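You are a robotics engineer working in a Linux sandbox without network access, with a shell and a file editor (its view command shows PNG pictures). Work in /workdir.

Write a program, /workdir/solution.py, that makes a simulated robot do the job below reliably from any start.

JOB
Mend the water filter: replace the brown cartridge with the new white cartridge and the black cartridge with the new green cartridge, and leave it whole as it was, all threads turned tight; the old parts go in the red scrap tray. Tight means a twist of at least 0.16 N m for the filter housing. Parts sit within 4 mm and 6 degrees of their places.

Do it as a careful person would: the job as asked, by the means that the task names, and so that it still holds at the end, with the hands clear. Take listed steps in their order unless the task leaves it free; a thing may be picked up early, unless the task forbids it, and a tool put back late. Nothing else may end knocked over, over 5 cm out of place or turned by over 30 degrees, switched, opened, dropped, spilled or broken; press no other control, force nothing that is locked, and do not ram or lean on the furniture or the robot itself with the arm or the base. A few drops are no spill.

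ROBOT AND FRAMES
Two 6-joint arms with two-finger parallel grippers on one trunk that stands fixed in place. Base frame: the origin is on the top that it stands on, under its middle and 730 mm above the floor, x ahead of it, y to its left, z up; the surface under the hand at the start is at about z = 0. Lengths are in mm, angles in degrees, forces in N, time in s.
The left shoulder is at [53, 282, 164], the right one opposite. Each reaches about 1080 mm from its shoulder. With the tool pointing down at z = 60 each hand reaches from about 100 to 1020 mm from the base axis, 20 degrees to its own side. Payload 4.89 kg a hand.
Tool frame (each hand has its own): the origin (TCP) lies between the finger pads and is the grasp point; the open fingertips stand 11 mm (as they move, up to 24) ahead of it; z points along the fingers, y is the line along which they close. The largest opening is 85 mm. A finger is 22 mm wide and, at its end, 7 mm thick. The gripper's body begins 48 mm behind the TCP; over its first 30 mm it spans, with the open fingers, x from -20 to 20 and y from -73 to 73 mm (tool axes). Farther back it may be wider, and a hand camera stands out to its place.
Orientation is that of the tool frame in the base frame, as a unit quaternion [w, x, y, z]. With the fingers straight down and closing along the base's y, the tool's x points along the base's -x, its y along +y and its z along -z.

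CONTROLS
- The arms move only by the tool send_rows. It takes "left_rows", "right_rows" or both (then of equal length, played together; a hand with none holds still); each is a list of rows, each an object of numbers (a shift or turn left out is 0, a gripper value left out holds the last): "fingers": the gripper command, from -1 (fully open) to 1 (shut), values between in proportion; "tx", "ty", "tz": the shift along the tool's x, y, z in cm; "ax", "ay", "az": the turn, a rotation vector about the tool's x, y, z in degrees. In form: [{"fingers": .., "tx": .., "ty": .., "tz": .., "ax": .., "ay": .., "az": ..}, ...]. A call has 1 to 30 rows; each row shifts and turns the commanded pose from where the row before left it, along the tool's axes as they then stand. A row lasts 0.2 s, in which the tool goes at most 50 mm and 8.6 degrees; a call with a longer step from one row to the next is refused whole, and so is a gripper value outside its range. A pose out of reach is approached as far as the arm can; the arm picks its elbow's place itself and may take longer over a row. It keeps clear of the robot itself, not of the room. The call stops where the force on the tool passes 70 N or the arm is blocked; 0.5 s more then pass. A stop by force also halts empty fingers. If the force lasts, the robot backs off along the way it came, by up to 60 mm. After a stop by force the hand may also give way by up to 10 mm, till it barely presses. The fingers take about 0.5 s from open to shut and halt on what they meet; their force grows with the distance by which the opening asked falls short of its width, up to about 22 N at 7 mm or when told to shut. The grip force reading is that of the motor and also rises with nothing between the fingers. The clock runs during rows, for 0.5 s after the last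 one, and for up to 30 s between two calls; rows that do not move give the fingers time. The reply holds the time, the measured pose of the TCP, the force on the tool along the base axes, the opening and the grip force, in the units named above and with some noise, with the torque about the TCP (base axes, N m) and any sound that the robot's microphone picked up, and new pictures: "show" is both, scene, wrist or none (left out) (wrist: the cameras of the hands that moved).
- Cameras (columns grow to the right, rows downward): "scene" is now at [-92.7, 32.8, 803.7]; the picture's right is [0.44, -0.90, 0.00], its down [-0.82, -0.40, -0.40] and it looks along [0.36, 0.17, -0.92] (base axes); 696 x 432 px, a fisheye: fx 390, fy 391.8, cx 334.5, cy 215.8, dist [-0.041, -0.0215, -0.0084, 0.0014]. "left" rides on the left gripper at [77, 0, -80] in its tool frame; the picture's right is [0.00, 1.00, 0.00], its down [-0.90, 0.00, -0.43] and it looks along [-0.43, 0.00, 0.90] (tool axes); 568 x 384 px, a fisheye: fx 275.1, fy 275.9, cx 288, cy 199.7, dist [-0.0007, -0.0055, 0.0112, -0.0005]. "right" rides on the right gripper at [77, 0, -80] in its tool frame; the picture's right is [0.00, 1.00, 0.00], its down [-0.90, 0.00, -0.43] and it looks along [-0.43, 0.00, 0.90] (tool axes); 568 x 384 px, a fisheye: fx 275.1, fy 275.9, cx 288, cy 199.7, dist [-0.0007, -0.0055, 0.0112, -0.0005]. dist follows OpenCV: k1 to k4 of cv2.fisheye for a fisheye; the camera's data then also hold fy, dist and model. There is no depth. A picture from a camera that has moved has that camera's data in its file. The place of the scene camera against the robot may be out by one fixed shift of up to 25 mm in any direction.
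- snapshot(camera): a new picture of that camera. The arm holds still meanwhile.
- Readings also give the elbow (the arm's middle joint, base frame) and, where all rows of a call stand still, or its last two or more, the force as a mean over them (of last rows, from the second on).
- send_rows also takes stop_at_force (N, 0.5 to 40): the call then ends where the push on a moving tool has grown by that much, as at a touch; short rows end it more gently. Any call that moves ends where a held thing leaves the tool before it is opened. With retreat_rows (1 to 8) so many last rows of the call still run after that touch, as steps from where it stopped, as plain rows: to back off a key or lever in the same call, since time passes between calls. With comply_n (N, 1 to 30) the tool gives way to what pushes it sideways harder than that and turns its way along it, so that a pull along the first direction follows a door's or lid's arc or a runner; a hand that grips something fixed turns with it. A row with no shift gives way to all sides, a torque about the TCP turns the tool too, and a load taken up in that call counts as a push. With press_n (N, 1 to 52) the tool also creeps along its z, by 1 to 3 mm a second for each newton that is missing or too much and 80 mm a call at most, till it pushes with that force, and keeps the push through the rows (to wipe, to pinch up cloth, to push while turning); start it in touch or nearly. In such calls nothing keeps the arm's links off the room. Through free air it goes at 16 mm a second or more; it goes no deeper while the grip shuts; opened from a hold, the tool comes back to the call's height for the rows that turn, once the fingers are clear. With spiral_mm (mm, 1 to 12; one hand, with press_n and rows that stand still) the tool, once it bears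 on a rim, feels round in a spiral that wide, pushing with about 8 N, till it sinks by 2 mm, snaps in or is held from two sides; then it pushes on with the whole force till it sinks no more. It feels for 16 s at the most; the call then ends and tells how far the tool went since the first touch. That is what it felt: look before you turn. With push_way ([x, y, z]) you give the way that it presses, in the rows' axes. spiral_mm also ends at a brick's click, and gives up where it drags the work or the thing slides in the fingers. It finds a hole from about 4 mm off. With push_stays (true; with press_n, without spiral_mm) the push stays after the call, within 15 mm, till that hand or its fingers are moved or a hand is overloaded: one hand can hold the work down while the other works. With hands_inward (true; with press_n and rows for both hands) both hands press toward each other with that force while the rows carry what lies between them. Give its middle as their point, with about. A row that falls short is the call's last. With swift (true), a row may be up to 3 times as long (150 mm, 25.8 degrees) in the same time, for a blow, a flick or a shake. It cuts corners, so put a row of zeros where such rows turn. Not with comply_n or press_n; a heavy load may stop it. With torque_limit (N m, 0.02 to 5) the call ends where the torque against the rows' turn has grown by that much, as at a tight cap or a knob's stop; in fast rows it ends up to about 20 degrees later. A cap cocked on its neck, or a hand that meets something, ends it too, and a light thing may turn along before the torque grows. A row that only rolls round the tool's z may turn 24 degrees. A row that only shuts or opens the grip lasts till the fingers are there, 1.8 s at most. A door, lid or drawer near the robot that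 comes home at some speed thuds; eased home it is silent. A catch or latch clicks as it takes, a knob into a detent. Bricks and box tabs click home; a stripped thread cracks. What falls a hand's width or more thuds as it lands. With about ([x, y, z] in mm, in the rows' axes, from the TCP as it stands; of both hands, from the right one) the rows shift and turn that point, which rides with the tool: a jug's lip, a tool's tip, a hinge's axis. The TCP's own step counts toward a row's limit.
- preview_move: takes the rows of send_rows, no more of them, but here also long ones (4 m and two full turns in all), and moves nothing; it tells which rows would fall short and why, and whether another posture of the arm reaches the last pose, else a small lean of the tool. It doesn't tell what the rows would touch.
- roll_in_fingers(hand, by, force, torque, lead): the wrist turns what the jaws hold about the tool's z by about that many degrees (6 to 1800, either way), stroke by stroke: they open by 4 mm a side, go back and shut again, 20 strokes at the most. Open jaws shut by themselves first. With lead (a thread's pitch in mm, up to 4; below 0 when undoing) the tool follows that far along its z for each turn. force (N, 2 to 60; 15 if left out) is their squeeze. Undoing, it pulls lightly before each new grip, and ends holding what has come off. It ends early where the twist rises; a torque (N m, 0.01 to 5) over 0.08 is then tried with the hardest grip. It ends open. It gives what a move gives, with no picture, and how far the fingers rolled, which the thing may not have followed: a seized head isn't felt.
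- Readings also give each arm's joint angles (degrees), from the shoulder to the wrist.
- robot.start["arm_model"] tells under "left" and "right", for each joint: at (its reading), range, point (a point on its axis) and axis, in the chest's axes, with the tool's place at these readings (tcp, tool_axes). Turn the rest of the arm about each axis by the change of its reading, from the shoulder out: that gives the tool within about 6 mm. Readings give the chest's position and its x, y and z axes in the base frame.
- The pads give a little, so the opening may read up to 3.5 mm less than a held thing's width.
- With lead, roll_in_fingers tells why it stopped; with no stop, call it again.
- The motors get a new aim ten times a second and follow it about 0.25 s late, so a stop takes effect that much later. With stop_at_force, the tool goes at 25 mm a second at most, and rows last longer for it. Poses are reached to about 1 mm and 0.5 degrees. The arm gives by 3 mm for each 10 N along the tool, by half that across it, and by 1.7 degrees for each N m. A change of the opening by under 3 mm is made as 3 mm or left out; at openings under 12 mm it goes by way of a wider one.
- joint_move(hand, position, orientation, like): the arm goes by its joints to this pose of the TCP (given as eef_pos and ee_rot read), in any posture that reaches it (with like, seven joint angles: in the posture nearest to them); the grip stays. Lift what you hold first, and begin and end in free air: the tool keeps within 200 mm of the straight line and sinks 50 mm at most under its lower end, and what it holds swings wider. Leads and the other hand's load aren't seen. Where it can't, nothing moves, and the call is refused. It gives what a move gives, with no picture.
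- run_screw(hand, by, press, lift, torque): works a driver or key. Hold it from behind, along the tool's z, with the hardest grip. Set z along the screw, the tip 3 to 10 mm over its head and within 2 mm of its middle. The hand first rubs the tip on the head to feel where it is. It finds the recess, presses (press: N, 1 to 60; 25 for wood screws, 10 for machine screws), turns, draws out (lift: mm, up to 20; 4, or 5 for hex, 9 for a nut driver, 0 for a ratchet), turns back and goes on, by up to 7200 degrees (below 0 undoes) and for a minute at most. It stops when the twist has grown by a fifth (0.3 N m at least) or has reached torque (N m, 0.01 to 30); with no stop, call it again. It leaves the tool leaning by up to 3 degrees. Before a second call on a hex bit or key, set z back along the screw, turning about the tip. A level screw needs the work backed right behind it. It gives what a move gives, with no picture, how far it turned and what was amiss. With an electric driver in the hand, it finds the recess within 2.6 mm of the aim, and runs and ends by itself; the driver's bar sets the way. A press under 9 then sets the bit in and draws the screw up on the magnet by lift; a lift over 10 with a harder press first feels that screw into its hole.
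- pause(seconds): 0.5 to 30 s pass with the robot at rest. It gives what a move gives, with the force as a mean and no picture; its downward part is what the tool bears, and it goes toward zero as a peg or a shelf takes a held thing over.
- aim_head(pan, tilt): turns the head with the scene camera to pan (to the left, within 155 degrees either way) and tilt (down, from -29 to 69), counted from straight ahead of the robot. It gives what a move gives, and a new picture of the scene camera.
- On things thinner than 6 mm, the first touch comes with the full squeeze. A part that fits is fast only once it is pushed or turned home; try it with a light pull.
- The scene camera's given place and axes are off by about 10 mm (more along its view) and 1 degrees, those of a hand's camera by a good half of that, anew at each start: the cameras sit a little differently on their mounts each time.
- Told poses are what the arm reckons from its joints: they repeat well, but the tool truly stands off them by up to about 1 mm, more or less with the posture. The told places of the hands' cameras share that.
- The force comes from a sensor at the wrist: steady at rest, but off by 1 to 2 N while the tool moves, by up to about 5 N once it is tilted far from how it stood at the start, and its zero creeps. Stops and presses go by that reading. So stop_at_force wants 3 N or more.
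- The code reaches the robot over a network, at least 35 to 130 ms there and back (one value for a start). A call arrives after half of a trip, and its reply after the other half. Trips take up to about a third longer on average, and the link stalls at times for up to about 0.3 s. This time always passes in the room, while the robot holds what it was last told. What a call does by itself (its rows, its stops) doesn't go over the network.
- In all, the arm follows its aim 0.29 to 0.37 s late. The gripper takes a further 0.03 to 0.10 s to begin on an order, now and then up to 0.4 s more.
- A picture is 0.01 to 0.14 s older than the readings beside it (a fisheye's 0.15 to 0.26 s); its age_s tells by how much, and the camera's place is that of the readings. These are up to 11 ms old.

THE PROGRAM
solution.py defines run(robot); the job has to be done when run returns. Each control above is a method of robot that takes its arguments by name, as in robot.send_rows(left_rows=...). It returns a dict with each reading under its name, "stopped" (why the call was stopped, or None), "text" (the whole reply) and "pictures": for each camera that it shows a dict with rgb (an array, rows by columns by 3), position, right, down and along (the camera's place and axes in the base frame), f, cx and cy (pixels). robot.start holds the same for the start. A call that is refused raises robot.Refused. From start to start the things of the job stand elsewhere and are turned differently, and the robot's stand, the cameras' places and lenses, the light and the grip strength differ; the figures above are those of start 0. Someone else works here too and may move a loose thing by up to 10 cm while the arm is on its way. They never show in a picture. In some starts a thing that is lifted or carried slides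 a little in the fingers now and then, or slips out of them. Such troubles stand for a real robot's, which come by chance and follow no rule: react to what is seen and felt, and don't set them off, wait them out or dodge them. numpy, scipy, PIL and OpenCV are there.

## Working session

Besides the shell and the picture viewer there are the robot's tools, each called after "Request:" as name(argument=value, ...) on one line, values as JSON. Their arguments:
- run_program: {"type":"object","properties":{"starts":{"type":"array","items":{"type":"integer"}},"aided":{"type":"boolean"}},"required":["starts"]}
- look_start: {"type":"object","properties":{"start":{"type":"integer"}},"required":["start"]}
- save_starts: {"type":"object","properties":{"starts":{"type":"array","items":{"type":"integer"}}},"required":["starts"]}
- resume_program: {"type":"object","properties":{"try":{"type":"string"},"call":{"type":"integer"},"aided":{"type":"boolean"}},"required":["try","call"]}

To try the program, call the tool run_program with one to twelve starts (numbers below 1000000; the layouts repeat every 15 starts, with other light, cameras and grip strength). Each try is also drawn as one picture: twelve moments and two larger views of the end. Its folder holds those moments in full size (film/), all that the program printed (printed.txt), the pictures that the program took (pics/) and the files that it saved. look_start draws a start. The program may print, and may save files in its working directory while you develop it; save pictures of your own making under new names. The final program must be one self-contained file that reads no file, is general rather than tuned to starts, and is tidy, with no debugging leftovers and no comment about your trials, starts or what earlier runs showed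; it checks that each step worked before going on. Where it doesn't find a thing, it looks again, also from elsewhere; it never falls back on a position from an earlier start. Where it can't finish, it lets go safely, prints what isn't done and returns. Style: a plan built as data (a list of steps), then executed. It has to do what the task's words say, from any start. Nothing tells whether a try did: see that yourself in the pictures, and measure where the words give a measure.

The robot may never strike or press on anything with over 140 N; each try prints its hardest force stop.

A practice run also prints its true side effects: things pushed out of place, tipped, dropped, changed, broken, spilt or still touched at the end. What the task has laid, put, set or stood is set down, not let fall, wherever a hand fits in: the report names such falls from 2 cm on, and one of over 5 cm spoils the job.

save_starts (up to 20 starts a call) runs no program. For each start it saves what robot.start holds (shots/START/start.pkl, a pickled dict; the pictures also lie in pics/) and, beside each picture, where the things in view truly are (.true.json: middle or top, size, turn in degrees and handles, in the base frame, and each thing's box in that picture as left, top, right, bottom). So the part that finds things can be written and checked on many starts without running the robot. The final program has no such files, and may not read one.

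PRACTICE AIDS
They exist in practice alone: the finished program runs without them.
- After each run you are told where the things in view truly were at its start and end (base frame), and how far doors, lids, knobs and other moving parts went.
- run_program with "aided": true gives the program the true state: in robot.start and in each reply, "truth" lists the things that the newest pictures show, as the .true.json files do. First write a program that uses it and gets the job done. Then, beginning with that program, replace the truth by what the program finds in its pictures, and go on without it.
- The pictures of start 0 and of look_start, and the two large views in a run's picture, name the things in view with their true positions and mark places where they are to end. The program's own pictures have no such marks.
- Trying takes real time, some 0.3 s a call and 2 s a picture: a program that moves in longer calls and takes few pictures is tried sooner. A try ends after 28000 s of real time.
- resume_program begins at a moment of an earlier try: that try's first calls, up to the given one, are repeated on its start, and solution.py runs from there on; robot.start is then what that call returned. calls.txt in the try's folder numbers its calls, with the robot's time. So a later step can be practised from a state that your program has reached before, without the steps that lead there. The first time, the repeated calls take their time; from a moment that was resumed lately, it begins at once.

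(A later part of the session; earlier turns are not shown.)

```bash
cd /workdir && cat src/a_model.py
```

```text
"""Replace two cartridges of a three-stage water filter.

The right hand does the work and finds everything with its own camera, which it first
calibrates on the filter. Lengths are in mm, angles in degrees, forces in N.
A pose of the hand is (x, y, z, yaw, pitch); at yaw = pitch = 0 the fingers point down and
close along y, and a positive pitch brings the camera above the fingers.
"""
import collections
import contextlib
import copy
import itertools

import cv2
import numpy as np
from numpy.linalg import inv, norm
from scipy.ndimage import map_coordinates
from scipy.spatial.transform import Rotation

# ---------------------------------------------------------------------------------------------
# Geometry
# ---------------------------------------------------------------------------------------------

UP = np.array([0.0, 0.0, 1.0])


def unit(vectors):
    return vectors / (norm(vectors, axis=-1, keepdims=True) + 1e-9)


def heading(radians):
    return np.stack([np.cos(radians), np.sin(radians), 0 * radians], -1)


def bearing(vector):
    return np.degrees(np.arctan2(vector[1], vector[0]))


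def spread(half, spacing):
    """Middles, from -1 to 1, of the stretches about this long that make up twice the half."""
    count = int(round(2 * half / spacing))
    return (np.arange(count) + 0.5) * 2 / max(count, 1) - 1


def rigid(shift=(0, 0, 0), turn=(0, 0, 0)):
    """The frame with this origin and this rotation vector."""
    frame = np.eye(4)
    frame[:3, :3] = cv2.Rodrigues(np.radians(np.array(turn, float)))[0]
    frame[:3, 3] = shift
    return frame


def carried(frame, points):
    """Points of a frame, given in its parent's axes."""
    return np.asarray(points, float) @ frame[:3, :3].T + frame[:3, 3]


def along(foot, axis):
    """A frame at the foot whose z is the axis."""
    swing = np.cross(UP, axis)
    return rigid(foot, unit(swing) * np.degrees(np.arctan2(norm(swing), axis[2])))


def tool_frame(poses):
    """The tool's frame at one pose or at each of an array of poses."""
    poses = np.asarray(poses, float)
    yaw, pitch = np.radians(poses[..., 3]), np.radians(poses[..., 4])
    cy, sy, cp, sp = np.cos(yaw), np.sin(yaw), np.cos(pitch), np.sin(pitch)
    frame = np.zeros(poses.shape[:-1] + (4, 4))
    frame[..., :3, 0] = np.stack([-cy * cp, -sy * cp, sp], -1)
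    frame[..., :3, 1] = np.stack([-sy, cy, 0 * cy], -1)
    frame[..., :3, 2] = np.stack([-cy * sp, -sy * sp, -cp], -1)
    frame[..., :3, 3] = poses[..., :3]
    frame[..., 3, 3] = 1
    return frame


def raised(pose, by):
    return np.asarray(pose, float) + [0, 0, by, 0, 0]


class Shape:
    """A convex part of a body. Its methods work in its own frame, at its middle.

    The outline of a part with a tint is looked for in pictures. A part that is not solid is
    only a mark: it neither hides anything nor stands in the way. Edges of its own tint, or of
    one that it blends with, can't be made out in front of it.
    """

    blends = None

    def __init__(self, low, high, tint=None, solid=True, frame=np.eye(4), rounding=0):
        low, high = np.array(low, float), np.array(high, float)
        self.half = (high - low) / 2
        self.frame = frame @ rigid((low + high) / 2)
        self.tint, self.solid, self.rounding = tint, solid, rounding

    def distance(self, points):
        excess = self.excess(points)
        return norm(np.maximum(excess, 0), axis=-1) + np.minimum(excess.max(-1), 0)

    def hit(self, eye, rays):
        """How far each ray runs from the eye before it meets the part."""
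        rays = np.where(abs(rays) < 1e-9, 1e-9, rays)
        ends = np.stack([(-self.half - eye) / rays, (self.half - eye) / rays])
        enter, leave = self.narrow(eye, rays, ends.min(0).max(-1), ends.max(0).min(-1))
        return np.where((enter < leave) & (leave > 0), enter, np.inf)

    def moved(self, frame):
        twin = copy.copy(self)
        twin.frame = frame @ self.frame
        return twin

    def probes(self):
        """A few points inside the part, in its body's frame."""
        return carried(self.frame, 0.6 * self.half * np.vstack([np.eye(3), -np.eye(3)]))

    def outline(self, eyes, spacing):
        """For each eye: points on the edges, their outward side, and which lie on the silhouette."""
        rim, normals = (np.tile(array, (2, 1)) for array in self.rim(spacing))
        ends = np.repeat([1, -1], len(rim) // 2)
        points = rim + np.outer(ends, UP) * self.half
        sights = eyes[:, None] - points
        to_side, to_end = np.sum(sights * normals, -1), sights[..., 2] * ends
        outwards = unit(abs(to_end)[..., None] * normals + (abs(to_side) * ends)[..., None] * UP)
        inset = self.rounding * (normals + np.outer(ends, UP) - outwards)
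        return points - inset, outwards, to_side * to_end < 0


class Slab(Shape):
    """A box between two corners."""

    def excess(self, points):
        return abs(points) - self.half

    def narrow(self, eye, rays, enter, leave):
        return enter, leave

    def rim(self, spacing):
        found = []
        for normal in np.array([[1, 0, 0], [0, 1, 0], [-1, 0, 0], [0, -1, 0]]):
            run = np.cross(UP, normal) * self.half
            found += [(normal * self.half + k * run, normal) for k in spread(norm(run), spacing)]
        return np.array(found).transpose(1, 0, 2)


class Drum(Shape):
    """A cylinder along z."""

    def __init__(self, radius, low, high, tint=None, solid=True, y=0):
        super().__init__((-radius, y - radius, low), (radius, y + radius, high), tint, solid)

    def excess(self, points):
        across = np.hypot(points[..., 0], points[..., 1])
        return np.stack([across - self.half[0], abs(points[..., 2]) - self.half[2]], -1)

    def narrow(self, eye, rays, enter, leave):
        slope = np.sum(rays[:, :2] ** 2, 1)
        middle = -(rays[:, :2] @ eye[:2]) / slope
        chord = np.sqrt(np.maximum(middle ** 2 - (eye[:2] @ eye[:2] - self.half[0] ** 2) / slope, 0))
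        return np.maximum(enter, middle - chord), np.minimum(leave, middle + chord)

    def rim(self, spacing):
        normals = heading(np.pi * spread(np.pi * self.half[0], spacing))
        return self.half[0] * normals, normals

    def outline(self, eyes, spacing):
        radius, offset = self.half[0], norm(eyes[:, :2], axis=1, keepdims=True)
        levels = np.repeat(spread(self.half[2], spacing), 2)
        sides = np.resize([1, -1], len(levels))
        normals = heading(np.arctan2(eyes[:, 1:2], eyes[:, :1])
                          + sides * np.arccos(radius / np.maximum(offset, radius)))
        flanks = (radius * normals + np.outer(levels, UP) * self.half, normals,
                  np.broadcast_to(offset > 1.5 * radius, normals.shape[:2]))
        return [np.concatenate(pair, 1) for pair in zip(super().outline(eyes, spacing), flanks)]


class Bore(Drum):
    """The mark of a dark hole, of which only the lip on the eye's side shows sharply."""

    def __init__(self, radius, level):
        super().__init__(radius, level - 0.1, level + 0.1, "dark", solid=False)

    def outline(self, eyes, spacing):
        points, outwards, shown = super().outline(eyes, spacing)
        return points, outwards, shown & (np.sum(points[..., :2] * eyes[:, None, :2], -1) > 0)


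class Body:
    """A thing made of parts. Its frame lies at its foot and is None until it is found."""

    centre = (0, 0, 0)

    def __init__(self, name, parts, frame=None):
        self.name, self.parts, self.frame = name, parts, frame
        self.lost = frame is None

    def at(self, *point):
        return carried(self.frame, point)

    @property
    def middle(self):
        return self.at(*self.centre)

    def tinted(self):
        return [part for part in self.parts if part.tint]

    def solids(self):
        return [(part, inv(self.frame @ part.frame)) for part in self.parts if part.solid]

    def distance(self, points):
        return np.min([part.distance(carried(back, points)) for part, back in self.solids()], 0)


class Piece(Body):
    """A round thing that the hand carries. Socket is the one that it sits on, if any."""

    def __init__(self, name, parts, radius, length):
        super().__init__(name, parts)
        self.radius, self.length = radius, length
        self.centre = (0, 0, length / 2)
        self.socket, self.rise = None, 0.0

    @property
    def axis(self):
        return self.frame[:3, 2]

    @property
    def lean(self):
        return np.degrees(np.arccos(min(self.axis[2], 1)))

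    def depth(self, axis):
        """How far the lowest point lies under the middle when the axis points this way."""
        rise = np.minimum(abs(axis[..., 2]), 1)
        return self.length / 2 * rise + self.radius * np.sqrt(1 - rise ** 2)

    def balls(self):
        """Middles and radii of balls that stand for the piece in tests for clearance."""
        radius, length = self.radius, self.length
        core = [(0, 0, z, radius) for z in np.linspace(radius, length - radius, 4)]
        rims = [(r * np.cos(a), r * np.sin(a), z, 4) for z in (4, length - 4)
                for r, count in ((radius - 3, 10), (radius / 2, 4))
                for a in np.linspace(0, 2 * np.pi, count, endpoint=False)]
        return np.array(core + rims)


# ---------------------------------------------------------------------------------------------
# The shapes of the things
# ---------------------------------------------------------------------------------------------

BOARD_TOP = 12.0                  # thickness of the board that everything stands on
BOARD_HALF = (160, 430)
TRAY_HALF = (100, 75)
TRAY_FLOOR = 4.0
SOCKETS = (-90.0, 0.0, 90.0)      # along the filter's y
DECK = 36.0                       # top of the filter's base, over the board
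SPIGOT = 21.0                     # height of a socket's spigot over the deck
THREAD = 8.0                      # how far a housing rises till it is free
LEAD = 4.0                        # and how far in one turn
KNOB_GRIP = 132.5                 # the TCP's height over a housing's foot when it holds the knob
KNOB_WIDTH = 43.0
CARTRIDGE_LENGTH = 95.0
LEAFLET_HALF = 213.0              # half the width of the leaflet's leaning panel


def board():
    x, y = BOARD_HALF
    return Body("board", [Slab((-x, -y, BOARD_TOP - 1), (x, y, BOARD_TOP), "grey"),
                          Slab((-x - 6, -y, 0), (-x + 8, y, 20))])


def tray():
    x, y = TRAY_HALF
    walls = [Slab((s * (x - 2) - 2, -y, 0), (s * (x - 2) + 2, y, 35)) for s in (-1, 1)]
    walls += [Slab((-x, s * (y - 2) - 2, 0), (x, s * (y - 2) + 2, 35)) for s in (-1, 1)]
    return Body("scrap tray", [Slab((-x - 0.5, -y - 0.5, 8), (x + 0.5, y + 0.5, 35.5), "red", solid=False),
                               Slab((-x, -y, 0), (x, y, TRAY_FLOOR))] + walls)


def leaflet():
    panel = Slab((-308, -LEAFLET_HALF, -3), (0, LEAFLET_HALF, 0), "white",
                 frame=rigid((96, 0, 0), (0, 60, 0)))
    props = [Slab((0, y - 2, 0), (40, y + 2, 215), frame=rigid((-82, 0, 0), (0, 11, 0)))
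             for y in (-126, 126)]
    return Body("leaflet", [panel] + props)


def filter_base():
    parts = [Slab((-48.4, -145.4, 0), (48.4, 185.4, DECK + 0.4), "white", rounding=4),
             Slab((-30, 138, DECK), (6, 206, 128)),
             Slab((-22, -163, 10), (-8, -145, 26))]
    for y in SOCKETS:
        collar = Drum(24.5, DECK, DECK + 13, y=y)
        collar.blends = "black"
        parts += [collar, Drum(5.5, DECK, DECK + SPIGOT, y=y)]
    return Body("filter", parts)


def seal(socket):
    """The rubber ring that shows at a socket without a housing."""
    return Drum(28.5, DECK, DECK + 1, "dark", solid=False, y=SOCKETS[socket])


def housing(name):
    parts = [Drum(29.4, 1.3, 16, "blue"), Drum(28, 16, 103), Drum(28.6, 103, 107.4, "blue"),
             Drum(20.8, 107.4, 126, "blue")]
    return Piece(name, parts, 29, 126)


def cartridge(colour):
    parts = [Drum(19, 0, 11, colour), Drum(18.25, 11, 84, colour), Drum(19, 84, 95, colour)]
    parts += [Bore(8.9, -0.2), Bore(8.9, CARTRIDGE_LENGTH + 0.2)]
    return Piece(colour + " cartridge", parts, 19, CARTRIDGE_LENGTH)


def fingertip(opening):
    """How far the fingertips stand ahead of the TCP."""
    return np.sqrt(57 ** 2 - (opening / 2 - 5) ** 2) - 32


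def gripper(opening, frame):
    """The gripper as its own camera sees it."""
    gap, tip = opening / 2, fingertip(opening)
    parts = [Slab((-22, -45, -80), (22, 45, -46))]
    for side in (rigid(), rigid(turn=(0, 0, 180))):
        parts += [Slab((-12, gap - 0.5, tip - 40), (12, gap + 9, tip + 1), frame=side),
                  Slab((-11, gap + 5, tip - 55), (11, gap + 17, tip - 14), frame=side),
                  Slab((-21, gap - 4, -80), (21, gap + 36, tip - 40), frame=side)]
    return Body("gripper", parts, frame)


# ---------------------------------------------------------------------------------------------
# The arm's reach and room
# ---------------------------------------------------------------------------------------------

SHOULDER = np.array([60.0, -420.0, 164.0])    # of the right arm, on its first axis
UPPER_ARM, FOREARM = 425.0, 392.0
WRIST_SIDE, WRIST_LINK, WRIST_TO_TCP = 134.0, 100.0, 242.0
ROLL_RANGE = 165.0


def swing_for(wrist):
    """The right arm's first joint angle, in radians, that brings the wrist here."""
    offset = wrist[..., :2] - SHOULDER[:2]
    side = np.arcsin(WRIST_SIDE / np.maximum(norm(offset, axis=-1), WRIST_SIDE))
    return np.arctan2(offset[..., 1], offset[..., 0]) - side


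def arm_balls(poses):
    """For each pose: whether the arm reaches it, and balls (x, y, z, radius) that cover its links."""
    frames = tool_frame(poses)
    pointing = frames[:, :3, 2]
    wrist = frames[:, :3, 3] - WRIST_TO_TCP * pointing
    swing = swing_for(wrist)
    ahead = np.stack([np.cos(swing), np.sin(swing), 0 * swing], 1)
    inward = np.cross(UP, ahead)
    link = np.cross(pointing, inward)
    knee = wrist - WRIST_LINK * unit(link)
    forward, rise = np.sum((knee - SHOULDER) * ahead, 1), knee[:, 2] - SHOULDER[2]
    span = np.hypot(forward, rise)
    bend = (UPPER_ARM ** 2 + span ** 2 - FOREARM ** 2) / (2 * UPPER_ARM * span)
    slope = np.arctan2(rise, forward) + np.arccos(np.clip(bend, -1, 1))
    upper = np.cos(slope)[:, None] * ahead + np.sin(slope)[:, None] * UP
    roll = np.degrees(np.arctan2(np.sum(link * frames[:, :3, 1], 1), -np.sum(link * frames[:, :3, 0], 1)))
    roll += 360 * np.round((np.degrees(swing) - poses[:, 3] - roll) / 360)
    reached = (span > 230) & (span < 795) & (norm(link, axis=1) > 0.5) & (abs(roll) < ROLL_RANGE)
    shoulder, elbow = SHOULDER + 138 * inward, SHOULDER + UPPER_ARM * upper
    chain = [(shoulder + k * inward, 61) for k in (-60, -20, 20)]
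    chain += [(shoulder + k * upper, 52) for k in range(50, 400, 25)]
    chain += [(elbow + k * inward, 58) for k in (10, 80, 150)]
    chain += [(elbow + k * (knee - WRIST_SIDE * inward - elbow), 45) for k in np.linspace(0.15, 1, 7)]
    chain += [(knee - k * inward, 45) for k in (0, 50, 100)]
    chain += [(knee + k * unit(link), 45) for k in (-25, 50, 125)]
    chain += [(wrist + k * pointing, 45) for k in (-20, 40, 75)]
    return reached, np.stack([np.c_[place, np.full(len(poses), size)] for place, size in chain], 1)


def hand_balls(opening):
    """Balls (x, y, z, radius) in the tool's frame that cover the gripper and its camera."""
    gap, tip = opening / 2, fingertip(opening)
    balls = [(0, 0, -70, 24), (0, 0, -105, 42), (0, 0, -135, 44), (77, 0, -88, 24), (48, 0, -100, 22)]
    for side in (-1, 1):
        balls += [(x, side * (gap + 3.5), tip - z, 4.5) for x in (-7.5, 0, 7.5) for z in (3.5, 13)]
        balls += [(0, side * (gap + 6), tip - 27, 12), (0, side * (gap + 16), tip - 47, 17),
                  (0, side * (gap / 2 + 30), -52, 22), (0, side * 48, -74, 23), (0, side * 24, -70, 23)]
    return np.array(balls, float)


def clearances(poses, hand, bodies):
    """The gap between the robot and each body (rows) at each pose; negative where out of reach."""
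    poses = np.atleast_2d(poses)
    reached, arm = arm_balls(poses)
    frames = tool_frame(poses)
    places = np.einsum("nij,kj->nki", frames[:, :3, :3], hand[:, :3]) + frames[:, None, :3, 3]
    places = np.concatenate([places, arm[..., :3]], 1)
    radii = np.r_[hand[:, 3], arm[0, :, 3]]
    gaps = [(body.distance(places) - radii).min(1) for body in bodies]
    gaps.append((places[..., 2] - radii).min(1))
    return np.where(reached, gaps, -100.0)


def crowding(gaps, least=2.0):
    """A cost for poses that leave little room, infinite where they leave less than the least."""
    cost = np.sum(np.maximum(25 - gaps, 0) ** 2, 0) / 10
    return np.where(gaps.min(0) < least, np.inf, cost)


def between(start, end, step, turn):
    """Poses from start to end, the start left out, at most step mm and turn degrees apart."""
    change = np.asarray(end, float) - start
    count = int(np.ceil(max(norm(change[:3]) / step, norm(change[3:]) / turn, 1)))
    return start + change * np.arange(1, count + 1)[:, None] / count


def ways(start, end, height):
    """The corners of ways that cross at about this height: straight, or bowed out along x."""
    first, last = (raised(pose, max(height - pose[2], 0)) for pose in (start, end))
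    yield [first, last]
    for bow in (-70, 70, -110, 110, -150):
        corners = first + np.outer((0.15, 0.8), last - first)
        corners[:, 0] = (first[0] + last[0]) / 2 + bow
        yield [first, *corners, last]
        if height > end[2] + 60:
            yield [first, *corners, raised(end, 50)]


def route(start, end, hand, bodies, lowest):
    """The corners of the lowest clear way up, across and down; None if there is none."""
    at_ends = clearances([start, end], hand, bodies).min(1)
    wanted = np.where(at_ends < 1, 8, np.clip(at_ends - 1, 1, 18))
    best, best_gap = None, 2.0
    for height in max(min(start[2], end[2]), lowest) + np.arange(0, 300, 20):
        for corners in ways(start, end, height):
            poses = np.vstack(corners[:1] + [between(a, b, 12, 8) for a, b in zip(corners, corners[1:])])
            gaps = clearances(poses, hand, bodies).min(1)
            if np.all(gaps >= wanted):
                return corners
            if gaps.min() > best_gap:
                best, best_gap = corners, gaps.min()
    return best
```

```bash
cd /workdir && cat src/e_job.py
```

```text
# ---------------------------------------------------------------------------------------------
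# The work
# ---------------------------------------------------------------------------------------------

# Poses that overlook the table and keep the upper arm upright, away from whatever stands near it.
LOOKOUTS = np.array([(430, -60, 430, 0, 5), (410, -280, 400, 0, 5), (400, 60, 380, 0, 0),
                     (370, -100, 400, 0, 20), (420, -150, 380, 90, 0), (400, 0, 380, -80, 0)], float)
YAWS = np.arange(-135, 181, 15.0)
PITCHES = (0, 15, -15, 30, -30, 45, -45)
STROKE = (-110.0, 170.0)          # the yaws between which the hand turns a housing
HOVER = 55.0                      # height over a grasp from which the hand looks at it
CRUISE = 180.0                    # least height at which the empty hand crosses the table
CLEAR = 28.0                      # how far a load is kept over what it leaves or comes down on
SLACK = 20.0                      # how much wider than a thing the fingers open
TOUCH = 4.0                       # force at which a lowering hand stops
TIGHT = 0.22                      # N m to which a housing is tightened
ROOM = 12.0                       # least gap that the arm should keep from the leaflet
TRIES = 5


class Worker:
    """Looks, picks up and sets down, with an eye on everything that stands around."""

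    def __init__(self, robot):
        self.arm, self.scene = Arm(robot), Scene()
        self.fixtures = []
        self.held, self.in_hand, self.width = None, None, None
        self.leaflet_shift = 0.0

    # -- room

    def obstacles(self, *without):
        return self.scene.known((self.held, *without)) + self.fixtures

    def balls(self):
        """Balls in the tool's frame that cover the hand and what it holds."""
        balls = hand_balls(self.arm.opening)
        if self.held is None:
            return balls
        load = self.held.balls()
        return np.vstack([balls, np.c_[carried(self.in_hand, load[:, :3]), load[:, 3]]])

    def cramping(self, poses, opening, *without):
        """The cost of coming down to each of the poses with the fingers this far open."""
        gaps = [clearances(raised(poses, rise), hand_balls(opening), self.obstacles(*without))
                for rise in (0, 40, 110)]
        return crowding(np.min(gaps, 0)) + abs(poses[:, 3] - self.arm.pose[3]) / 100

    def check(self, arrived=True):
        """After a move: the hand still holds its load and was not stopped."""
        if self.held is not None and not arrived:
            self.arm.rest()
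        if self.held is not None and abs(self.arm.opening - self.width) > 6:
            self.held.lost, piece, self.held = True, self.held, None
            raise Setback(f"the {piece.name} slipped out of the fingers")
        if not arrived:
            raise Setback("the hand was stopped on its way")

    def travel(self, pose):
        """Go to the pose: a load as low as there is room, an empty hand over all that is loose."""
        step, lowest = (35, CRUISE) if self.held is None else (20, 0)
        corners = route(self.arm.pose, pose, self.balls(), self.obstacles(), lowest)
        if corners is None:
            raise Setback("there is no clear way for the hand")
        for corner in corners:
            if norm(corner - self.arm.pose) > 3:
                self.arm.rebase()
                self.check(self.arm.move(corner, step))
        self.arm.rebase()
        self.check(self.arm.move(pose, step=10, stop_at_force=TOUCH))

    # -- looking

    def view(self):
        """A picture; from it, how the hand's load sits in the fingers."""
        picture = self.arm.picture()
        tool = self.arm.frame
        view = View(picture, gripper(self.arm.opening, tool), self.scene.mount)
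        self.check()
        if self.held is not None:
            self.held.frame = tool @ self.in_hand
            self.scene.track_held(view, self.held, tool)
            self.in_hand = inv(tool) @ self.held.frame
        return view

    def look(self):
        view = self.view()
        self.scene.review(view, self.held)
        return view

    def search(self, views, things):
        for view, thing in itertools.product(views, things):
            if thing.lost:
                self.scene.search(view, thing)

    def find(self, *things):
        """Look from one place after another till none of the things is lost; returns the views."""
        views = []
        for pose in [None, *LOOKOUTS, *raised(LOOKOUTS, -90)]:
            if not any(thing.lost for thing in things):
                break
            if pose is not None:
                if clearances(pose, self.balls(), self.obstacles()).min() < 10:
                    continue
                self.travel(pose)
            views.append(self.view())
            self.search(views[-1:], things)
        missing = [thing.name for thing in things if thing.lost]
        if missing:
            raise Unfinished("not to be seen: " + ", ".join(missing))
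        return views

    # -- choosing poses

    def grasps(self, piece):
        """The poses at which the fingers could close on the piece, and how wide it is there."""
        is_housing = piece in self.scene.housings
        if piece.lean < 20:
            point = piece.at(0, 0, KNOB_GRIP if is_housing else piece.length - 16)
            turns = itertools.product(YAWS, (0,) if is_housing else PITCHES)
            return np.array([(*point, *turn) for turn in turns]), KNOB_WIDTH if is_housing else 2 * piece.radius
        point = piece.middle + UP * max(28 - piece.radius, 0)
        turns = itertools.product(bearing(piece.axis) + 180 * np.arange(-1, 3), PITCHES)
        return np.array([(*point, *turn) for turn in turns]), 2 * piece.radius

    @staticmethod
    def placements(in_hand, feet, yaws):
        """The poses that stand a load upright with its foot at each of the places, at each yaw."""
        axis = in_hand[:3, 2]
        poses = np.array([(*foot, yaw, np.degrees(np.arctan2(axis[0], -axis[2])))
                          for foot in feet for yaw in yaws])
        poses[:, :3] -= tool_frame(poses)[:, :3, :3] @ in_hand[:3, 3]
        return poses

    def best_placement(self, piece, in_hand, width, goal):
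        """The least cost of setting the piece down at the goal, and the spot and yaw for it."""
        poses = self.placements(in_hand, carried(goal.support.frame, goal.spots), YAWS)
        costs = self.cramping(poses, width + SLACK, piece) + np.repeat(goal.costs, len(YAWS))
        best = costs.argmin()
        return costs[best], goal.spots[best // len(YAWS)], poses[best, 3]

    def best_grasp(self, piece, goal):
        """The grasp that leaves the most room, both for taking the piece and for setting it down."""
        poses, width = self.grasps(piece)
        costs = self.cramping(poses, width + SLACK, piece) + (poses[:, 4] / 15) ** 2
        best, least, placing = None, np.inf, {}
        for k in np.argsort(costs):
            if costs[k] >= least:
                break
            in_hand = inv(tool_frame(poses[k])) @ piece.frame
            slant = round(np.degrees(np.arctan2(in_hand[0, 2], -in_hand[2, 2])))
            if slant not in placing:
                placing[slant] = self.best_placement(piece, in_hand, width, goal)[0]
            if costs[k] + placing[slant] < least:
                best, least = poses[k], costs[k] + placing[slant]
        if best is None:
            raise Unfinished(f"there is no room to take the {piece.name} and set it down")
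        return best, width

    # -- picking up and setting down

    def approach(self, piece, pose, width):
        """Bring the open fingers round the piece, following it as the pictures show it."""
        offset = pose - np.r_[piece.middle, 0, 0]
        planned = piece.middle
        self.arm.open(width + SLACK)
        self.travel(raised(pose, HOVER))
        for rise in (HOVER, 0):
            if not self.scene.confirm(self.look(), piece) or norm(piece.middle - planned) > 10:
                raise Setback(f"the {piece.name} is not where it was")
            pose = offset + np.r_[piece.middle, 0, 0]
            self.arm.settle(raised(pose, rise))
            if rise:
                self.check(self.arm.move(pose, step=6, stop_at_force=TOUCH))

    def grip(self, piece, width):
        self.arm.shut()
        if abs(self.arm.opening - width) > 5:
            piece.lost = True
            raise Setback(f"the fingers did not close on the {piece.name}")
        self.held, self.width = piece, self.arm.opening
        self.in_hand = inv(self.arm.frame) @ piece.frame

    def release(self):
        if self.held is not None:
            self.held.frame, self.held = self.arm.frame @ self.in_hand, None
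        self.arm.open(max(self.width or 0, self.arm.opening) + SLACK)

    def lift(self, piece):
        """Raise the piece clear of what it stands on, and see that it came along."""
        rise = CLEAR + self.scene.sheathed(piece, piece.socket)
        piece.socket = None
        self.check(self.arm.move(raised(self.arm.pose, rise), step=8))
        self.look()

    def set_down(self, piece, goal):
        """Lower the piece at the goal till it bears, and let go only if it is right down."""
        cost, spot, yaw = self.best_placement(piece, self.in_hand, self.width, goal)
        if not np.isfinite(cost):
            raise Unfinished(f"there is no room to set the {piece.name} down")

        def pose(rise):
            return raised(self.placements(self.in_hand, [goal.support.at(*spot)], [yaw])[0], rise)

        hover = CLEAR + self.scene.sheathed(piece, goal.socket)
        self.travel(pose(hover))
        for rise in (hover, 18) if hover > 90 else (hover,):
            if rise < hover:
                self.check(self.arm.move(pose(rise), step=6, stop_at_force=TOUCH))
            view = self.look()
            if goal.socket is not None and not self.scene.track(view, goal.support):
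                goal.support.lost = True
                raise Setback("the filter is not where it was")
            if norm((pose(rise) - self.arm.pose)[:2]) > 12:
                raise Setback(f"the {piece.name} is not over its place")
            self.arm.settle(pose(rise), self.in_hand[:3, 3])
        if self.arm.move(pose(5), step=3, stop_at_force=TOUCH):
            self.arm.move(pose(-7), step=1, stop_at_force=TOUCH)
        self.check()
        allowed = CLEAR - 3 if goal.socket is None else 3.5 if piece in self.scene.housings else 6
        if abs(self.arm.frame[2, 3] - pose(0)[2]) > allowed:
            self.check(self.arm.move(pose(hover), step=8))
            raise Setback(f"the {piece.name} did not go right down")
        self.release()
        piece.frame = rigid(goal.support.at(*spot))
        if goal.socket is not None:
            self.scene.seat(piece, goal.socket, spot[2] - DECK)
        self.check(self.arm.move(raised(self.arm.pose, HOVER), step=12))

    def back_off(self):
        """With an empty hand, open the fingers and rise clear of what is near them."""
        if self.held is None:
            self.release()
            self.arm.move(raised(self.arm.pose, np.clip(230 - self.arm.pose[2], 0, HOVER)), step=12)

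    def persist(self, action):
        """Do the action, and after a setback do it anew."""
        for _ in range(TRIES):
            try:
                return action()
            except Setback as setback:
                reason = str(setback)
                print("Trying again:", reason)
                self.back_off()
        raise Unfinished(reason)

    def slide_leaflet(self, by):
        """Push the leaflet to the left by so much, with the shut fingers on its panel's edge."""
        stand, side = self.scene.leaflet, -np.sign(by)
        start = stand.at(32, side * (LEAFLET_HALF + 40), 110)
        poses = np.array([(*start, yaw, pitch) for yaw in (-15, 0, 15, 30) for pitch in (30, 45)])
        costs = self.cramping(poses, 0)
        if not np.isfinite(costs.min()):
            raise Setback("there is no room to push the leaflet")
        pose, way = poses[costs.argmin()], np.r_[-side * stand.frame[:3, 1], 0, 0]
        self.arm.shut()
        self.travel(pose)
        self.arm.move(pose + (abs(by) + 28) * way, step=4, stop_at_force=3 * TOUCH)
        before, pushed = stand.middle, max((self.arm.pose - pose) @ way - 28, 0)
        stand.frame, stand.lost = rigid(pushed * way[:3]) @ stand.frame, True
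        self.leaflet_shift += pushed * way[1]
        self.arm.move(self.arm.pose - 28 * way, step=10)
        self.travel(LOOKOUTS[3])
        self.find(stand)
        self.leaflet_shift += stand.middle[1] - before[1] - pushed * way[1]

    def make_room(self, piece):
        """Slide the leaflet aside if the upper arm would brush it on reaching for the piece."""
        stand = self.scene.leaflet
        poses, width = self.grasps(piece)
        poses = poses[np.isfinite(self.cramping(poses, width + SLACK, piece, stand))]
        for shift in range(0, 121, 20) if len(poses) else ():
            aside = Body(stand.name, stand.parts, rigid((0, shift, 0)) @ stand.frame)
            if clearances(poses, hand_balls(width + SLACK), [aside])[0].max() >= ROOM:
                return self.slide_leaflet(shift + 20) if shift else None

    def take(self, piece, goal):
        self.make_room(piece)
        pose, width = self.best_grasp(piece, goal)
        self.approach(piece, pose, width)
        self.grip(piece, width)

    def bring(self, piece, make_goal):
        """Take the piece from wherever it is and stand it at the goal."""
        def action():
            self.find(*self.scene.missing())
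            goal = make_goal(piece)
            if goal.socket is not None and (self.held is not None or piece.lean > 20):
                self.bring(piece, self.scene.on_board)
            if self.held is None:
                self.take(piece, goal)
            self.lift(piece)
            self.set_down(piece, goal)
            if not (self.scene.confirm(self.look(), piece) and self.scene.is_at(piece, goal)):
                raise Setback(f"the {piece.name} does not stand where it was put")

        self.persist(action)


class Job(Worker):
    """The steps of the plan."""

    def __init__(self, robot):
        super().__init__(robot)
        self.sockets = {}

    def housing_of(self, colour):
        return self.scene.housings[self.sockets[colour]]

    def clear_left_arm(self):
        self.fixtures.append(self.arm.raise_left())
        self.arm.move(LOOKOUTS[0])

    def views_around_filter(self):
        views = []
        for yaw in (-90, 0, 90, 175):
            poses = np.array([(*(self.scene.filter.middle[:2] - back * heading(np.radians(yaw))[:2]), 240, yaw, 0)
                              for back in (70, 35, 0)])
            costs = self.cramping(poses, self.arm.opening) + [0, 5, 10]
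            if np.isfinite(costs.min()):
                self.travel(poses[costs.argmin()])
                views.append(self.view())
        return views

    def survey(self):
        """Find everything, calibrate the camera, and see which cartridge sits in which socket."""
        scene = self.scene

        def calibrate():
            scene.filter.lost = True
            views = self.find(scene.filter, scene.leaflet)[-1:] + self.views_around_filter()
            if not scene.calibrate(views):
                raise Setback("the views of the filter do not agree")
            return views

        views = self.persist(calibrate)
        red, green, blue = scene.colours_inside(views).T
        self.sockets = {"brown": int(np.argmax(green - blue)), "black": int(np.argmin(red))}
        if self.sockets["brown"] == self.sockets["black"] or max(green - blue) < 6:
            raise Unfinished("the old cartridges cannot be told apart")
        for old, new in SWAPS:
            scene.cartridges[old], scene.cartridges[new] = cartridge(old), cartridge(new)
            scene.seat(scene.cartridges[old], self.sockets[old])
        scene.leaflet.lost = True
        self.search(views[:1], scene.missing())
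        self.persist(lambda: self.find(*scene.missing()))

    def reach_knob(self, piece, yaw):
        """Bring the open fingers round a housing's knob, from above or from the last stroke."""
        if norm(self.arm.pose[:3] - piece.at(0, 0, KNOB_GRIP)) > 8:
            self.approach(piece, np.r_[piece.at(0, 0, KNOB_GRIP), yaw, 0], KNOB_WIDTH)
        else:
            self.check(self.arm.turn(yaw - self.arm.pose[3], 20))
            if not self.scene.confirm(self.look(), piece):
                raise Setback(f"the {piece.name} is not where it was")
            self.arm.settle(np.r_[piece.at(0, 0, KNOB_GRIP), yaw, 0])

    def stroke(self, piece, by, step, **options):
        """Turn the housing along its thread; tells whether it went all the way."""
        start = self.arm.pose[3]
        arrived = self.arm.turn(by, step, LEAD, **options)
        piece.rise += LEAD * (self.arm.pose[3] - start) / 360
        return arrived

    def take(self, piece, goal):
        """A housing on a socket is undone stroke by stroke till a light pull lifts it."""
        if piece.socket is None or piece not in self.scene.housings:
            return super().take(piece, goal)
        for _ in range(8):
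            self.reach_knob(piece, STROKE[0])
            self.grip(piece, KNOB_WIDTH)
            if piece.rise > THREAD - 1 and self.pulls_free():
                return
            self.check(self.stroke(piece, STROKE[1] - STROKE[0], 15))
            if piece.rise > THREAD + 0.5 and self.pulls_free():
                return
            self.release()
        raise Unfinished(f"the {piece.name} does not come off")

    def pulls_free(self):
        start = self.arm.pose
        self.arm.rest()
        load = self.arm.force[2]
        if self.arm.move(raised(start, 8), step=1, stop_at_force=3):
            self.arm.rest()
            if load - self.arm.force[2] < 2.5:
                return True
        self.check()
        self.arm.move(start, step=1)
        return False

    def park(self, colour):
        self.bring(self.housing_of(colour), self.scene.on_board)

    def scrap(self, colour):
        self.bring(self.scene.cartridges[colour], self.scene.in_tray)

    def fit_new(self, new, old):
        self.bring(self.scene.cartridges[new], lambda piece: self.scene.on_socket(piece, self.sockets[old]))

    def cover(self, colour):
        self.bring(self.housing_of(colour), lambda piece: self.scene.on_socket(piece, self.sockets[colour]))

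    def run_down(self, piece):
        """One stroke, slow over the thread's last part; tells whether the twist began to grow."""
        whole = STROKE[1] - STROKE[0]
        quick = np.clip((piece.rise - 1) / LEAD * 360, 0, whole)
        stopped = any(not self.stroke(piece, -by, step, torque_limit=0.1)
                      for by, step in ((quick, 12), (whole - quick, 3)) if by)
        self.check()
        return stopped

    def pull_up(self, piece, idle):
        """Turn on in small steps; tells whether the twist, over its idle reading, got to tight."""
        while self.arm.pose[3] > STROKE[0] - 10:
            self.check(self.stroke(piece, -2, 2))
            twist = self.arm.steady_twist() - idle
            if not 0.07 < twist < TIGHT:
                return twist >= TIGHT
        return False

    def tighten(self, colour):
        """Screw the housing down till it is tight; put it on anew where it binds too early."""
        piece = self.housing_of(colour)

        def action():
            self.find(*self.scene.missing())
            if piece.socket != self.sockets[colour] or piece.rise > THREAD + 2:
                self.cover(colour)
            for _ in range(8):
                self.reach_knob(piece, STROKE[1])
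                idle = self.arm.steady_twist()
                self.grip(piece, KNOB_WIDTH)
                tight = self.run_down(piece) and self.pull_up(piece, idle)
                self.release()
                if tight and self.scene.confirm(self.look(), piece) and piece.rise < 2:
                    return self.back_off()
                if tight:
                    self.cover(colour)
            raise Unfinished(f"the {piece.name} does not become tight")

        self.persist(action)

    def restore_leaflet(self):
        def action():
            self.find(self.scene.leaflet)
            if abs(self.leaflet_shift) > 15:
                self.slide_leaflet(-self.leaflet_shift)
            if abs(self.leaflet_shift) > 15:
                raise Setback("the leaflet is not back in its place")

        self.persist(action)

    def inspect(self):
        """From clear of the work, see that the old cartridges are still in the tray."""
        def action():
            self.travel(LOOKOUTS[2])
            self.look()
            strays = [old for old, _ in SWAPS if not self.scene.is_scrapped(self.scene.cartridges[old])]
            for old in strays:
                self.scrap(old)
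            if strays:
                raise Setback("an old cartridge was not in the tray")

        self.persist(action)

    def let_go_safely(self):
        """Stand a load on the board, or else lower it till it bears; then open and rise."""
        with contextlib.suppress(Setback, Unfinished):
            if self.held is not None:
                self.set_down(self.held, self.scene.on_board(self.held))
        if self.held is not None:
            self.arm.move(raised(self.arm.pose, 30 - self.arm.pose[2]), step=4, stop_at_force=TOUCH)
        self.release()
        self.back_off()
        with contextlib.suppress(Setback, Unfinished):
            self.restore_leaflet()
            self.travel(LOOKOUTS[0])


SWAPS = [("brown", "white"), ("black", "green")]

PLAN = [("move the left arm out of the way", Job.clear_left_arm),
        ("survey the table", Job.survey)]
for _old, _new in SWAPS:
    PLAN += [(f"unscrew the housing of the {_old} cartridge and stand it by", Job.park, _old),
             (f"put the {_old} cartridge in the scrap tray", Job.scrap, _old),
             (f"fit the {_new} cartridge", Job.fit_new, _new, _old),
             (f"put the housing over the {_new} cartridge", Job.cover, _old),
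             (f"tighten the housing of the {_new} cartridge", Job.tighten, _old)]
PLAN += [("put the leaflet back if it was slid aside", Job.restore_leaflet),
         ("take the hand clear and look the work over", Job.inspect)]


def run(robot):
    job = Job(robot)
    for done, (title, step, *arguments) in enumerate(PLAN):
        try:
            step(job, *arguments)
        except (Unfinished, Setback, robot.Refused) as trouble:
            print(f"Could not {title}: {trouble}.")
            print("Not done: " + "; ".join(entry[0] for entry in PLAN[done:]) + ".")
            job.let_go_safely()
            return
    print("The filter is mended.")
```

```bash
cd /workdir && cat src/c_scene.py src/d_arm.py
```

```text
# ---------------------------------------------------------------------------------------------
# What is known of the table
# ---------------------------------------------------------------------------------------------

RESTING = (12, 12, 0, 0, 0, 4)    # how a thing that rests may differ from where it is thought to be
ROUGHLY = (12, 12, 8, 1, 1, 4)    # and how it may seem to, before the camera is calibrated
SLIDING = (5, 1, 5, 0.5, 5, 0.5)  # and how a held thing may, along and about the tool's axes
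GRIPPED = (0.7, 0.7, 0.7, 0.3, 0.3, 0.3)
BORNE_OUT = 0.5                   # the share of its silhouette that shows a thing to be there
ENOUGH = 25                       # points of a silhouette that must be in view to tell


# Where a piece may be stood: on what, at which spots of it and at what cost, and on which socket.
Goal = collections.namedtuple("Goal", "support spots costs socket")


def grid(xs, ys, step, turns):
    """Frames on a grid between these limits, with each of the turns (rotation matrices)."""
    places = np.stack(np.meshgrid(np.arange(*xs, step), np.arange(*ys, step)), -1).reshape(-1, 2)
    frames = np.tile(np.eye(4), (len(turns), len(places), 1, 1))
    frames[:, :, :3, :3] = np.array(turns)[:, None]
    frames[:, :, :2, 3] = places
    return frames.reshape(-1, 4, 4)


def yaws(low, high, step):
    return [rigid(turn=(0, 0, yaw))[:3, :3] for yaw in np.arange(low, high + 1, step)]


class Scene:
    """The things and their places, kept up to date from the pictures."""

    def __init__(self):
        self.mount, self.spreads = np.zeros(7), ROUGHLY
        self.board, self.leaflet, self.tray, self.filter = board(), leaflet(), tray(), filter_base()
        self.housings = [housing(f"housing {k + 1}") for k in range(len(SOCKETS))]
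        self.cartridges = {}
        for socket, piece in enumerate(self.housings):
            piece.socket = socket

    @property
    def pieces(self):
        return self.housings + list(self.cartridges.values())

    def known(self, without=()):
        things = [self.board, self.leaflet, self.tray, self.filter] + self.pieces
        return [thing for thing in things if thing.frame is not None and thing not in without]

    def seated(self):
        return [piece for piece in self.pieces if piece.socket is not None]

    def socket_frame(self, socket, rise=0.0):
        return rigid((0, SOCKETS[socket], DECK + rise))

    def seat(self, piece, socket, rise=0.0):
        piece.socket, piece.rise = socket, rise
        piece.frame, piece.lost = self.filter.frame @ self.socket_frame(socket, rise), False

    def seat_rise(self, piece):
        """How far over the deck the piece's foot rests when it is put on a socket."""
        return THREAD if piece in self.housings else 0.0

    def notice_socket(self, piece):
        foot = carried(inv(self.filter.frame), piece.at(0, 0, 0))
        near = [k for k, y in enumerate(SOCKETS) if np.hypot(foot[0], foot[1] - y) < 6]
        piece.socket = near[0] if near and piece.lean < 6 else None
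        piece.rise = foot[2] - DECK

    def move(self, thing, frame):
        thing.frame, thing.lost = frame, False
        for piece in self.seated() if thing is self.filter else ():
            self.seat(piece, piece.socket, piece.rise)

    def stand_in(self, thing):
        """A copy of the thing to try places with, the filter's with its housings; and all else."""
        body, members = copy.copy(thing), [thing]
        if thing is self.filter:
            for socket, piece in enumerate(self.housings):
                if piece.socket is None:
                    body.parts = body.parts + [seal(socket)]
                else:
                    members.append(piece)
                    body.parts = body.parts + [part.moved(self.socket_frame(socket, piece.rise))
                                               for part in piece.parts]
        return body, self.known(members)

    def ground(self, places):
        """The height of what lies under each place."""
        heights = np.zeros(len(places))
        for thing, top in zip((self.board, self.tray, self.filter), BOARD_TOP + np.r_[0, TRAY_FLOOR, DECK]):
            if thing.frame is not None:
                heights[thing.distance(np.c_[places[:, :2], np.full(len(places), top - 0.5)]) < 0] = top
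        return heights

    def resting_frames(self, view, thing):
        """Sets of the frames that the thing may rest at, each with the grid's step."""
        if thing is self.board:
            yield grid((380, 580), (-200, 200), 12, yaws(-20, 20, 2)), 12
        elif thing is self.leaflet:
            yield grid((100, 300), (-320, 320), 12, yaws(-21, 21, 3)), 12
        elif isinstance(thing, Piece):
            rivals = self.housings if thing in self.housings else self.pieces
            for socket in set(range(len(SOCKETS))) - {rival.socket for rival in rivals if rival is not thing}:
                rises = np.linspace(0, THREAD if thing in self.housings else SPIGOT, 3)
                yield self.filter.frame @ [self.socket_frame(socket, rise) for rise in rises], 6
            lying = heading(np.radians(np.arange(0, 360 if thing in self.housings else 180, 15)))
            for axes, step in (([UP], 6), (lying, 10)):
                frames = grid((230, 760), (-650, 650), step, [along((0, 0, 0), axis)[:3, :3] for axis in axes])
                frames[:, 2, 3] = self.ground(frames[:, :3, 3]) + thing.depth(frames[:, :3, 2])
                middles, others = frames[:, :3, 3], self.known([thing])
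                free = [other.distance(middles) > thing.radius - 4 for other in others]
                frames = frames[np.all(free + [~view.hidden(middles, [view.hand] + others)], 0)]
                yield frames @ rigid((0, 0, -thing.length / 2)), 6
        else:
            turns = yaws(-40, 40, 5) if thing is self.filter else yaws(-90, 90, 10)
            yield rigid((0, 0, BOARD_TOP)) @ grid((330, 630), (-500, 520), 10, turns), 8

    def search(self, view, thing):
        """Look for the thing all over the view; tells whether it was found."""
        body, others = self.stand_in(thing)
        for frames, margin in self.resting_frames(view, thing):
            found = []
            for body.frame in likely_frames(view, body, frames, margin):
                outline = fit(view, body, others, self.spreads)
                support = outline.support(body.frame)
                anywhere = isinstance(thing, Piece) and len(frames) > 3
                whole = outline.support_all_round(body.frame) if anywhere else support
                if outline.expected >= ENOUGH and whole > BORNE_OUT:
                    found.append((support * outline.expected, body.frame))
            if found:
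                self.move(thing, max(found, key=lambda pair: pair[0])[1])
                if isinstance(thing, Piece):
                    self.notice_socket(thing)
                return True
        return False

    def in_view(self, view, thing, share=0.0):
        """Whether enough of the thing's silhouette should show to tell where it is."""
        outline = Outline(view, *self.stand_in(thing), 1)
        return outline.expected >= ENOUGH and outline.share_in_view >= share

    def track(self, view, thing, dead_band=0.0):
        """Tells whether the thing is there; refines its place if it shows so many pixels off."""
        body, others = self.stand_in(thing)
        outline = fit(view, body, others, self.spreads)
        if outline.expected < ENOUGH or outline.support(body.frame) < BORNE_OUT:
            return False
        if np.percentile(abs(outline.misfit(thing.frame)[2]), 90) >= dead_band:
            self.move(thing, body.frame)
        return True

    def calibrate(self, views):
        """Find the camera's true place on the hand from views of the filter from several sides."""
        body, others = self.stand_in(self.filter)
        outlines = []
        for view in views:
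            near = self.filter.frame @ grid((-36, 37), (-36, 37), 4, yaws(0, 0, 1))
            for body.frame in likely_frames(view, body, near, 5, count=1):
                outlines.append(fit(view, body, others, ROUGHLY, (10, 6, 3)))
        x, y, _ = self.filter.middle
        body.frame = rigid((x, y, BOARD_TOP), UP * bearing(self.filter.frame[:3, 0]))
        for tolerance in (8, 2, 1, 0.6):
            adjust(body, outlines, RESTING, tolerance, MOUNT_SPREAD)
            outlines = [Outline(view, body, others, 3) for view in views] if tolerance < 8 else outlines
        self.move(self.filter, body.frame)
        self.spreads = RESTING
        return min(outline.support(body.frame) for outline in outlines) > BORNE_OUT

    def colours_inside(self, views):
        """For each housing, the colour of its cartridge where the glass reflects little."""
        colours = []
        for piece in self.housings:
            core = carried(piece.frame, list(itertools.product((-7, 0, 7), (-7, 0, 7), range(30, 91, 6))))
            screens = self.known([piece]) + [Body("cap", piece.tinted(), piece.frame)]
            samples = []
            for view in views:
                rgb, inside = view.read(view.rgb, core)
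                slanted = unit(view.eye - core)[:, 2] < np.cos(np.radians(28))
                samples.append(rgb.T[inside & slanted & ~view.hidden(core, [view.hand] + screens)])
            colours.append(np.median(np.vstack(samples), 0))
        return np.array(colours)

    def missing(self):
        return [thing for thing in [self.filter, self.leaflet, self.tray, self.board] + self.pieces
                if thing.lost]

    def review(self, view, held):
        """Follow up whatever the view shows to have been moved."""
        loose = [piece for piece in self.pieces if piece.socket is None and piece is not held]
        for thing in [self.filter, self.tray, self.leaflet] + loose:
            if not thing.lost and self.in_view(view, thing, 0.35) and not self.track(view, thing, 5):
                self.search(view, thing)

    def confirm(self, view, piece):
        """Measure the piece by itself; tells whether it is there."""
        if piece.socket is not None:
            self.track(view, self.filter)
        body, others = self.stand_in(piece)
        spreads = self.spreads if piece.socket is None else (3, 3, 4, 0, 0, 0)
        if fit(view, body, others, spreads).support(body.frame) < BORNE_OUT:
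            piece.lost, piece.socket = True, None
            return False
        self.move(piece, body.frame)
        self.notice_socket(piece)
        return True

    def track_held(self, view, piece, tool):
        """Follow the piece if it has plainly slid down or swung between the fingers."""
        body, others = self.stand_in(piece)
        pivot, axes = tool[:3, 3], tool[:3, :3]
        still = fit(view, body, others, GRIPPED, (4, 2.5), axes)
        if still.support(body.frame) > 0.75:
            return
        best, frame = still.evidence(body.frame) + 12, piece.frame
        for drop, swing in itertools.product(range(-8, 33, 8), (0, -10, 10)):
            body.frame = rigid(pivot, swing * axes[:, 1]) @ rigid(-pivot - drop * UP) @ piece.frame
            slid = fit(view, body, others, SLIDING, (14, 7, 4, 2.5), axes)
            if slid.support(body.frame) > 0.6 and slid.evidence(body.frame) > best:
                best, frame = slid.evidence(body.frame), body.frame
        self.move(piece, frame)

    def is_at(self, piece, goal):
        if goal.socket is not None:
            return piece.socket == goal.socket and piece.rise < self.seat_rise(piece) + 6
        return goal.support is not self.tray or self.is_scrapped(piece)

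    def is_scrapped(self, piece):
        x, y, _ = carried(inv(self.tray.frame), piece.middle)
        return abs(x) < TRAY_HALF[0] - 15 and abs(y) < TRAY_HALF[1] - 15

    def sheathed(self, piece, socket):
        """How far the piece must rise from the socket to come clear of what is inside it."""
        if socket is None:
            return 0
        return CARTRIDGE_LENGTH - THREAD if piece in self.housings else SPIGOT

    def free_spots(self, piece, support, half, height, step, near):
        """A goal made of the spots on the support that leave the piece the most room."""
        reach = np.array(half) - piece.radius - 14
        spots = np.array([(x, y, height) for x in reach[0] * np.linspace(-1, 1, 1 + int(2 * reach[0] / step))
                          for y in reach[1] * np.linspace(-1, 1, 1 + int(2 * reach[1] / step))])
        places = carried(support.frame, spots)
        gaps = np.min([thing.distance(places + UP * z) for z in (20, 60, 110)
                       for thing in self.known([piece, support, self.board])], 0) - piece.radius
        edge = (reach - abs(spots[:, :2])).min(1)
        costs = (np.maximum(70 - gaps, 0) ** 2 / 60 + np.maximum(25 - edge, 0) / 5
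                 + norm(places[:, :2] - near[:2], axis=1) / 25)
        best = [k for k in np.argsort(costs)[:24] if gaps[k] > 10]
        if not best:
            raise Unfinished(f"there is no free spot for the {piece.name}")
        return Goal(support, spots[best], costs[best], None)

    def on_board(self, piece):
        return self.free_spots(piece, self.board, np.array(BOARD_HALF) - 20, BOARD_TOP, 25, piece.middle)

    def in_tray(self, piece):
        return self.free_spots(piece, self.tray, TRAY_HALF, TRAY_FLOOR, 25, piece.middle)

    def on_socket(self, piece, socket):
        spot = (0, SOCKETS[socket], DECK + self.seat_rise(piece))
        return Goal(self.filter, np.array([spot]), np.zeros(1), socket)


# ---------------------------------------------------------------------------------------------
# Moving
# ---------------------------------------------------------------------------------------------

WIDEST = 85.0
ROWS_PER_CALL = 30


class Unfinished(Exception):
    """The job cannot go on."""


class Setback(Exception):
    """A move went wrong, but the step can be tried anew."""


def told_frame(reply, side):
    w, x, y, z = reply[side + "_ee_rot"]
    frame = rigid(reply[side + "_eef_pos"])
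    frame[:3, :3] = Rotation.from_quat([x, y, z, w]).as_matrix()
    return frame


def pose_of(frame):
    pitch = np.degrees(np.arctan2(frame[2, 0], -frame[2, 2]))
    return np.r_[frame[:3, 3], bearing(frame[:3, 1]) - 90, pitch]


def steps(start, frames):
    """The shift and the turn, in the tool's axes, from each frame to the next."""
    changes = inv([start, *frames[:-1]]) @ frames
    return changes[:, :3, 3], Rotation.from_matrix(changes[:, :3, :3]).as_rotvec(degrees=True)


def rows_through(start, frames):
    shifts, turns = steps(start, frames)
    return [dict(zip(("tx", "ty", "tz", "ax", "ay", "az"), row))
            for row in np.c_[shifts / 10, turns].round(5).tolist()]


class Arm:
    """The right arm. Pose is where it is meant to be; aim is the frame that its rows start from."""

    def __init__(self, robot):
        self.robot, self.reply = robot, robot.start
        self.aim = self.frame
        self.pose = pose_of(self.aim)

    @property
    def frame(self):
        return told_frame(self.reply, "right")

    @property
    def opening(self):
        return self.reply["right_gripper_width"]

    @property
    def force(self):
        return np.array(self.reply["right_force"])

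    @property
    def twist(self):
        """The torque against a clockwise turn of the hand."""
        return self.reply["right_wrist_torque"][2]

    def send(self, rows, **options):
        self.reply = self.robot.send_rows(right_rows=rows, **options)

    def rest(self, **options):
        self.send([{}] * 2, **options)

    def steady_twist(self):
        readings = []
        for _ in range(2):
            self.rest()
            readings.append(self.twist)
        return np.mean(readings)

    def picture(self):
        self.rest(show="wrist")
        return self.reply["pictures"]["right"]

    def open(self, width):
        self.send([{"fingers": 1 - 2 * min(width, WIDEST) / WIDEST}])

    def shut(self):
        self.send([{"fingers": 1}])

    def follow(self, poses, **options):
        """Go through the poses, one to a row; tells whether the hand got to the last."""
        for first in range(0, len(poses), ROWS_PER_CALL):
            part = poses[first:first + ROWS_PER_CALL]
            frames = tool_frame(part)
            self.send(rows_through(self.aim, frames), **options)
            if self.reply["stopped"] or norm(self.frame[:3, 3] - part[-1, :3]) > 15:
                self.locate(np.vstack([self.pose, part]))
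                return False
            self.pose, self.aim = part[-1], frames[-1]
        return True

    def locate(self, path):
        """Find where on the path the hand has stopped."""
        poses = np.vstack([path[:1]] + [between(a, b, 0.25, 0.25) for a, b in zip(path, path[1:])])
        offsets = inv(self.frame) @ tool_frame(poses)
        errors = norm(offsets[:, :3, 3], axis=1) + 40 * norm(offsets[:, :3, :3] - np.eye(3), axis=(1, 2))
        self.pose = poses[errors.argmin()].copy()
        self.aim = tool_frame(self.pose)
        if errors.min() > 4:
            self.rebase()

    def rebase(self):
        """Where the hand has drifted off its aim, count the next rows from where it stands."""
        (shift,), (turn,) = steps(self.aim, [self.frame])
        if norm(shift) > 2 or norm(turn) > 0.5:
            self.aim, pose = self.frame, pose_of(self.frame)
            pose[3] += 360 * round((self.pose[3] - pose[3]) / 360)
            self.pose = pose

    def move(self, pose, step=30, turn=7.5, **options):
        return self.follow(between(self.pose, pose, step, turn), **options)

    def settle(self, pose, point=(0, 0, 0)):
        """Go to a pose close by, and work off most of what a point of the tool stands beside it."""
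        self.move(pose, step=10)
        for _ in range(3):
            error = carried(self.frame, point) - carried(tool_frame(pose), point)
            if norm(error[:2]) < 0.6 and abs(error[2]) < 0.9:
                return
            self.aim = rigid(error / 2) @ self.aim
            self.move(pose)

    def turn(self, by, step, lead=0.0, **options):
        """Turn the upright hand anticlockwise, rising by the lead for each full turn."""
        return self.move(self.pose + [0, 0, lead * by / 360, by, 0], turn=step, **options)

    def raise_left(self):
        """Lift the left hand high over its side of the table; returns the room that it takes."""
        start = told_frame(self.reply, "left")
        swing = min(3.0, self.reply["left_joint angles"][0])
        goal = carried(rigid(SHOULDER * [1, -1, 0], -swing * UP), (377, -WRIST_SIDE, 630))
        rows = rows_through(start, tool_frame(between(pose_of(start), np.r_[goal, 0, 0], 35, 7.5)))
        for first in range(0, len(rows), ROWS_PER_CALL):
            self.reply = self.robot.send_rows(left_rows=rows[first:first + ROWS_PER_CALL])
        place = self.reply["left_eef_pos"]
        if place[2] < 550:
            raise Unfinished("the left hand is in the way")
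        return Body("left hand", [Slab((-110, -80, -20), (60, 160, 400))], rigid(place))
```

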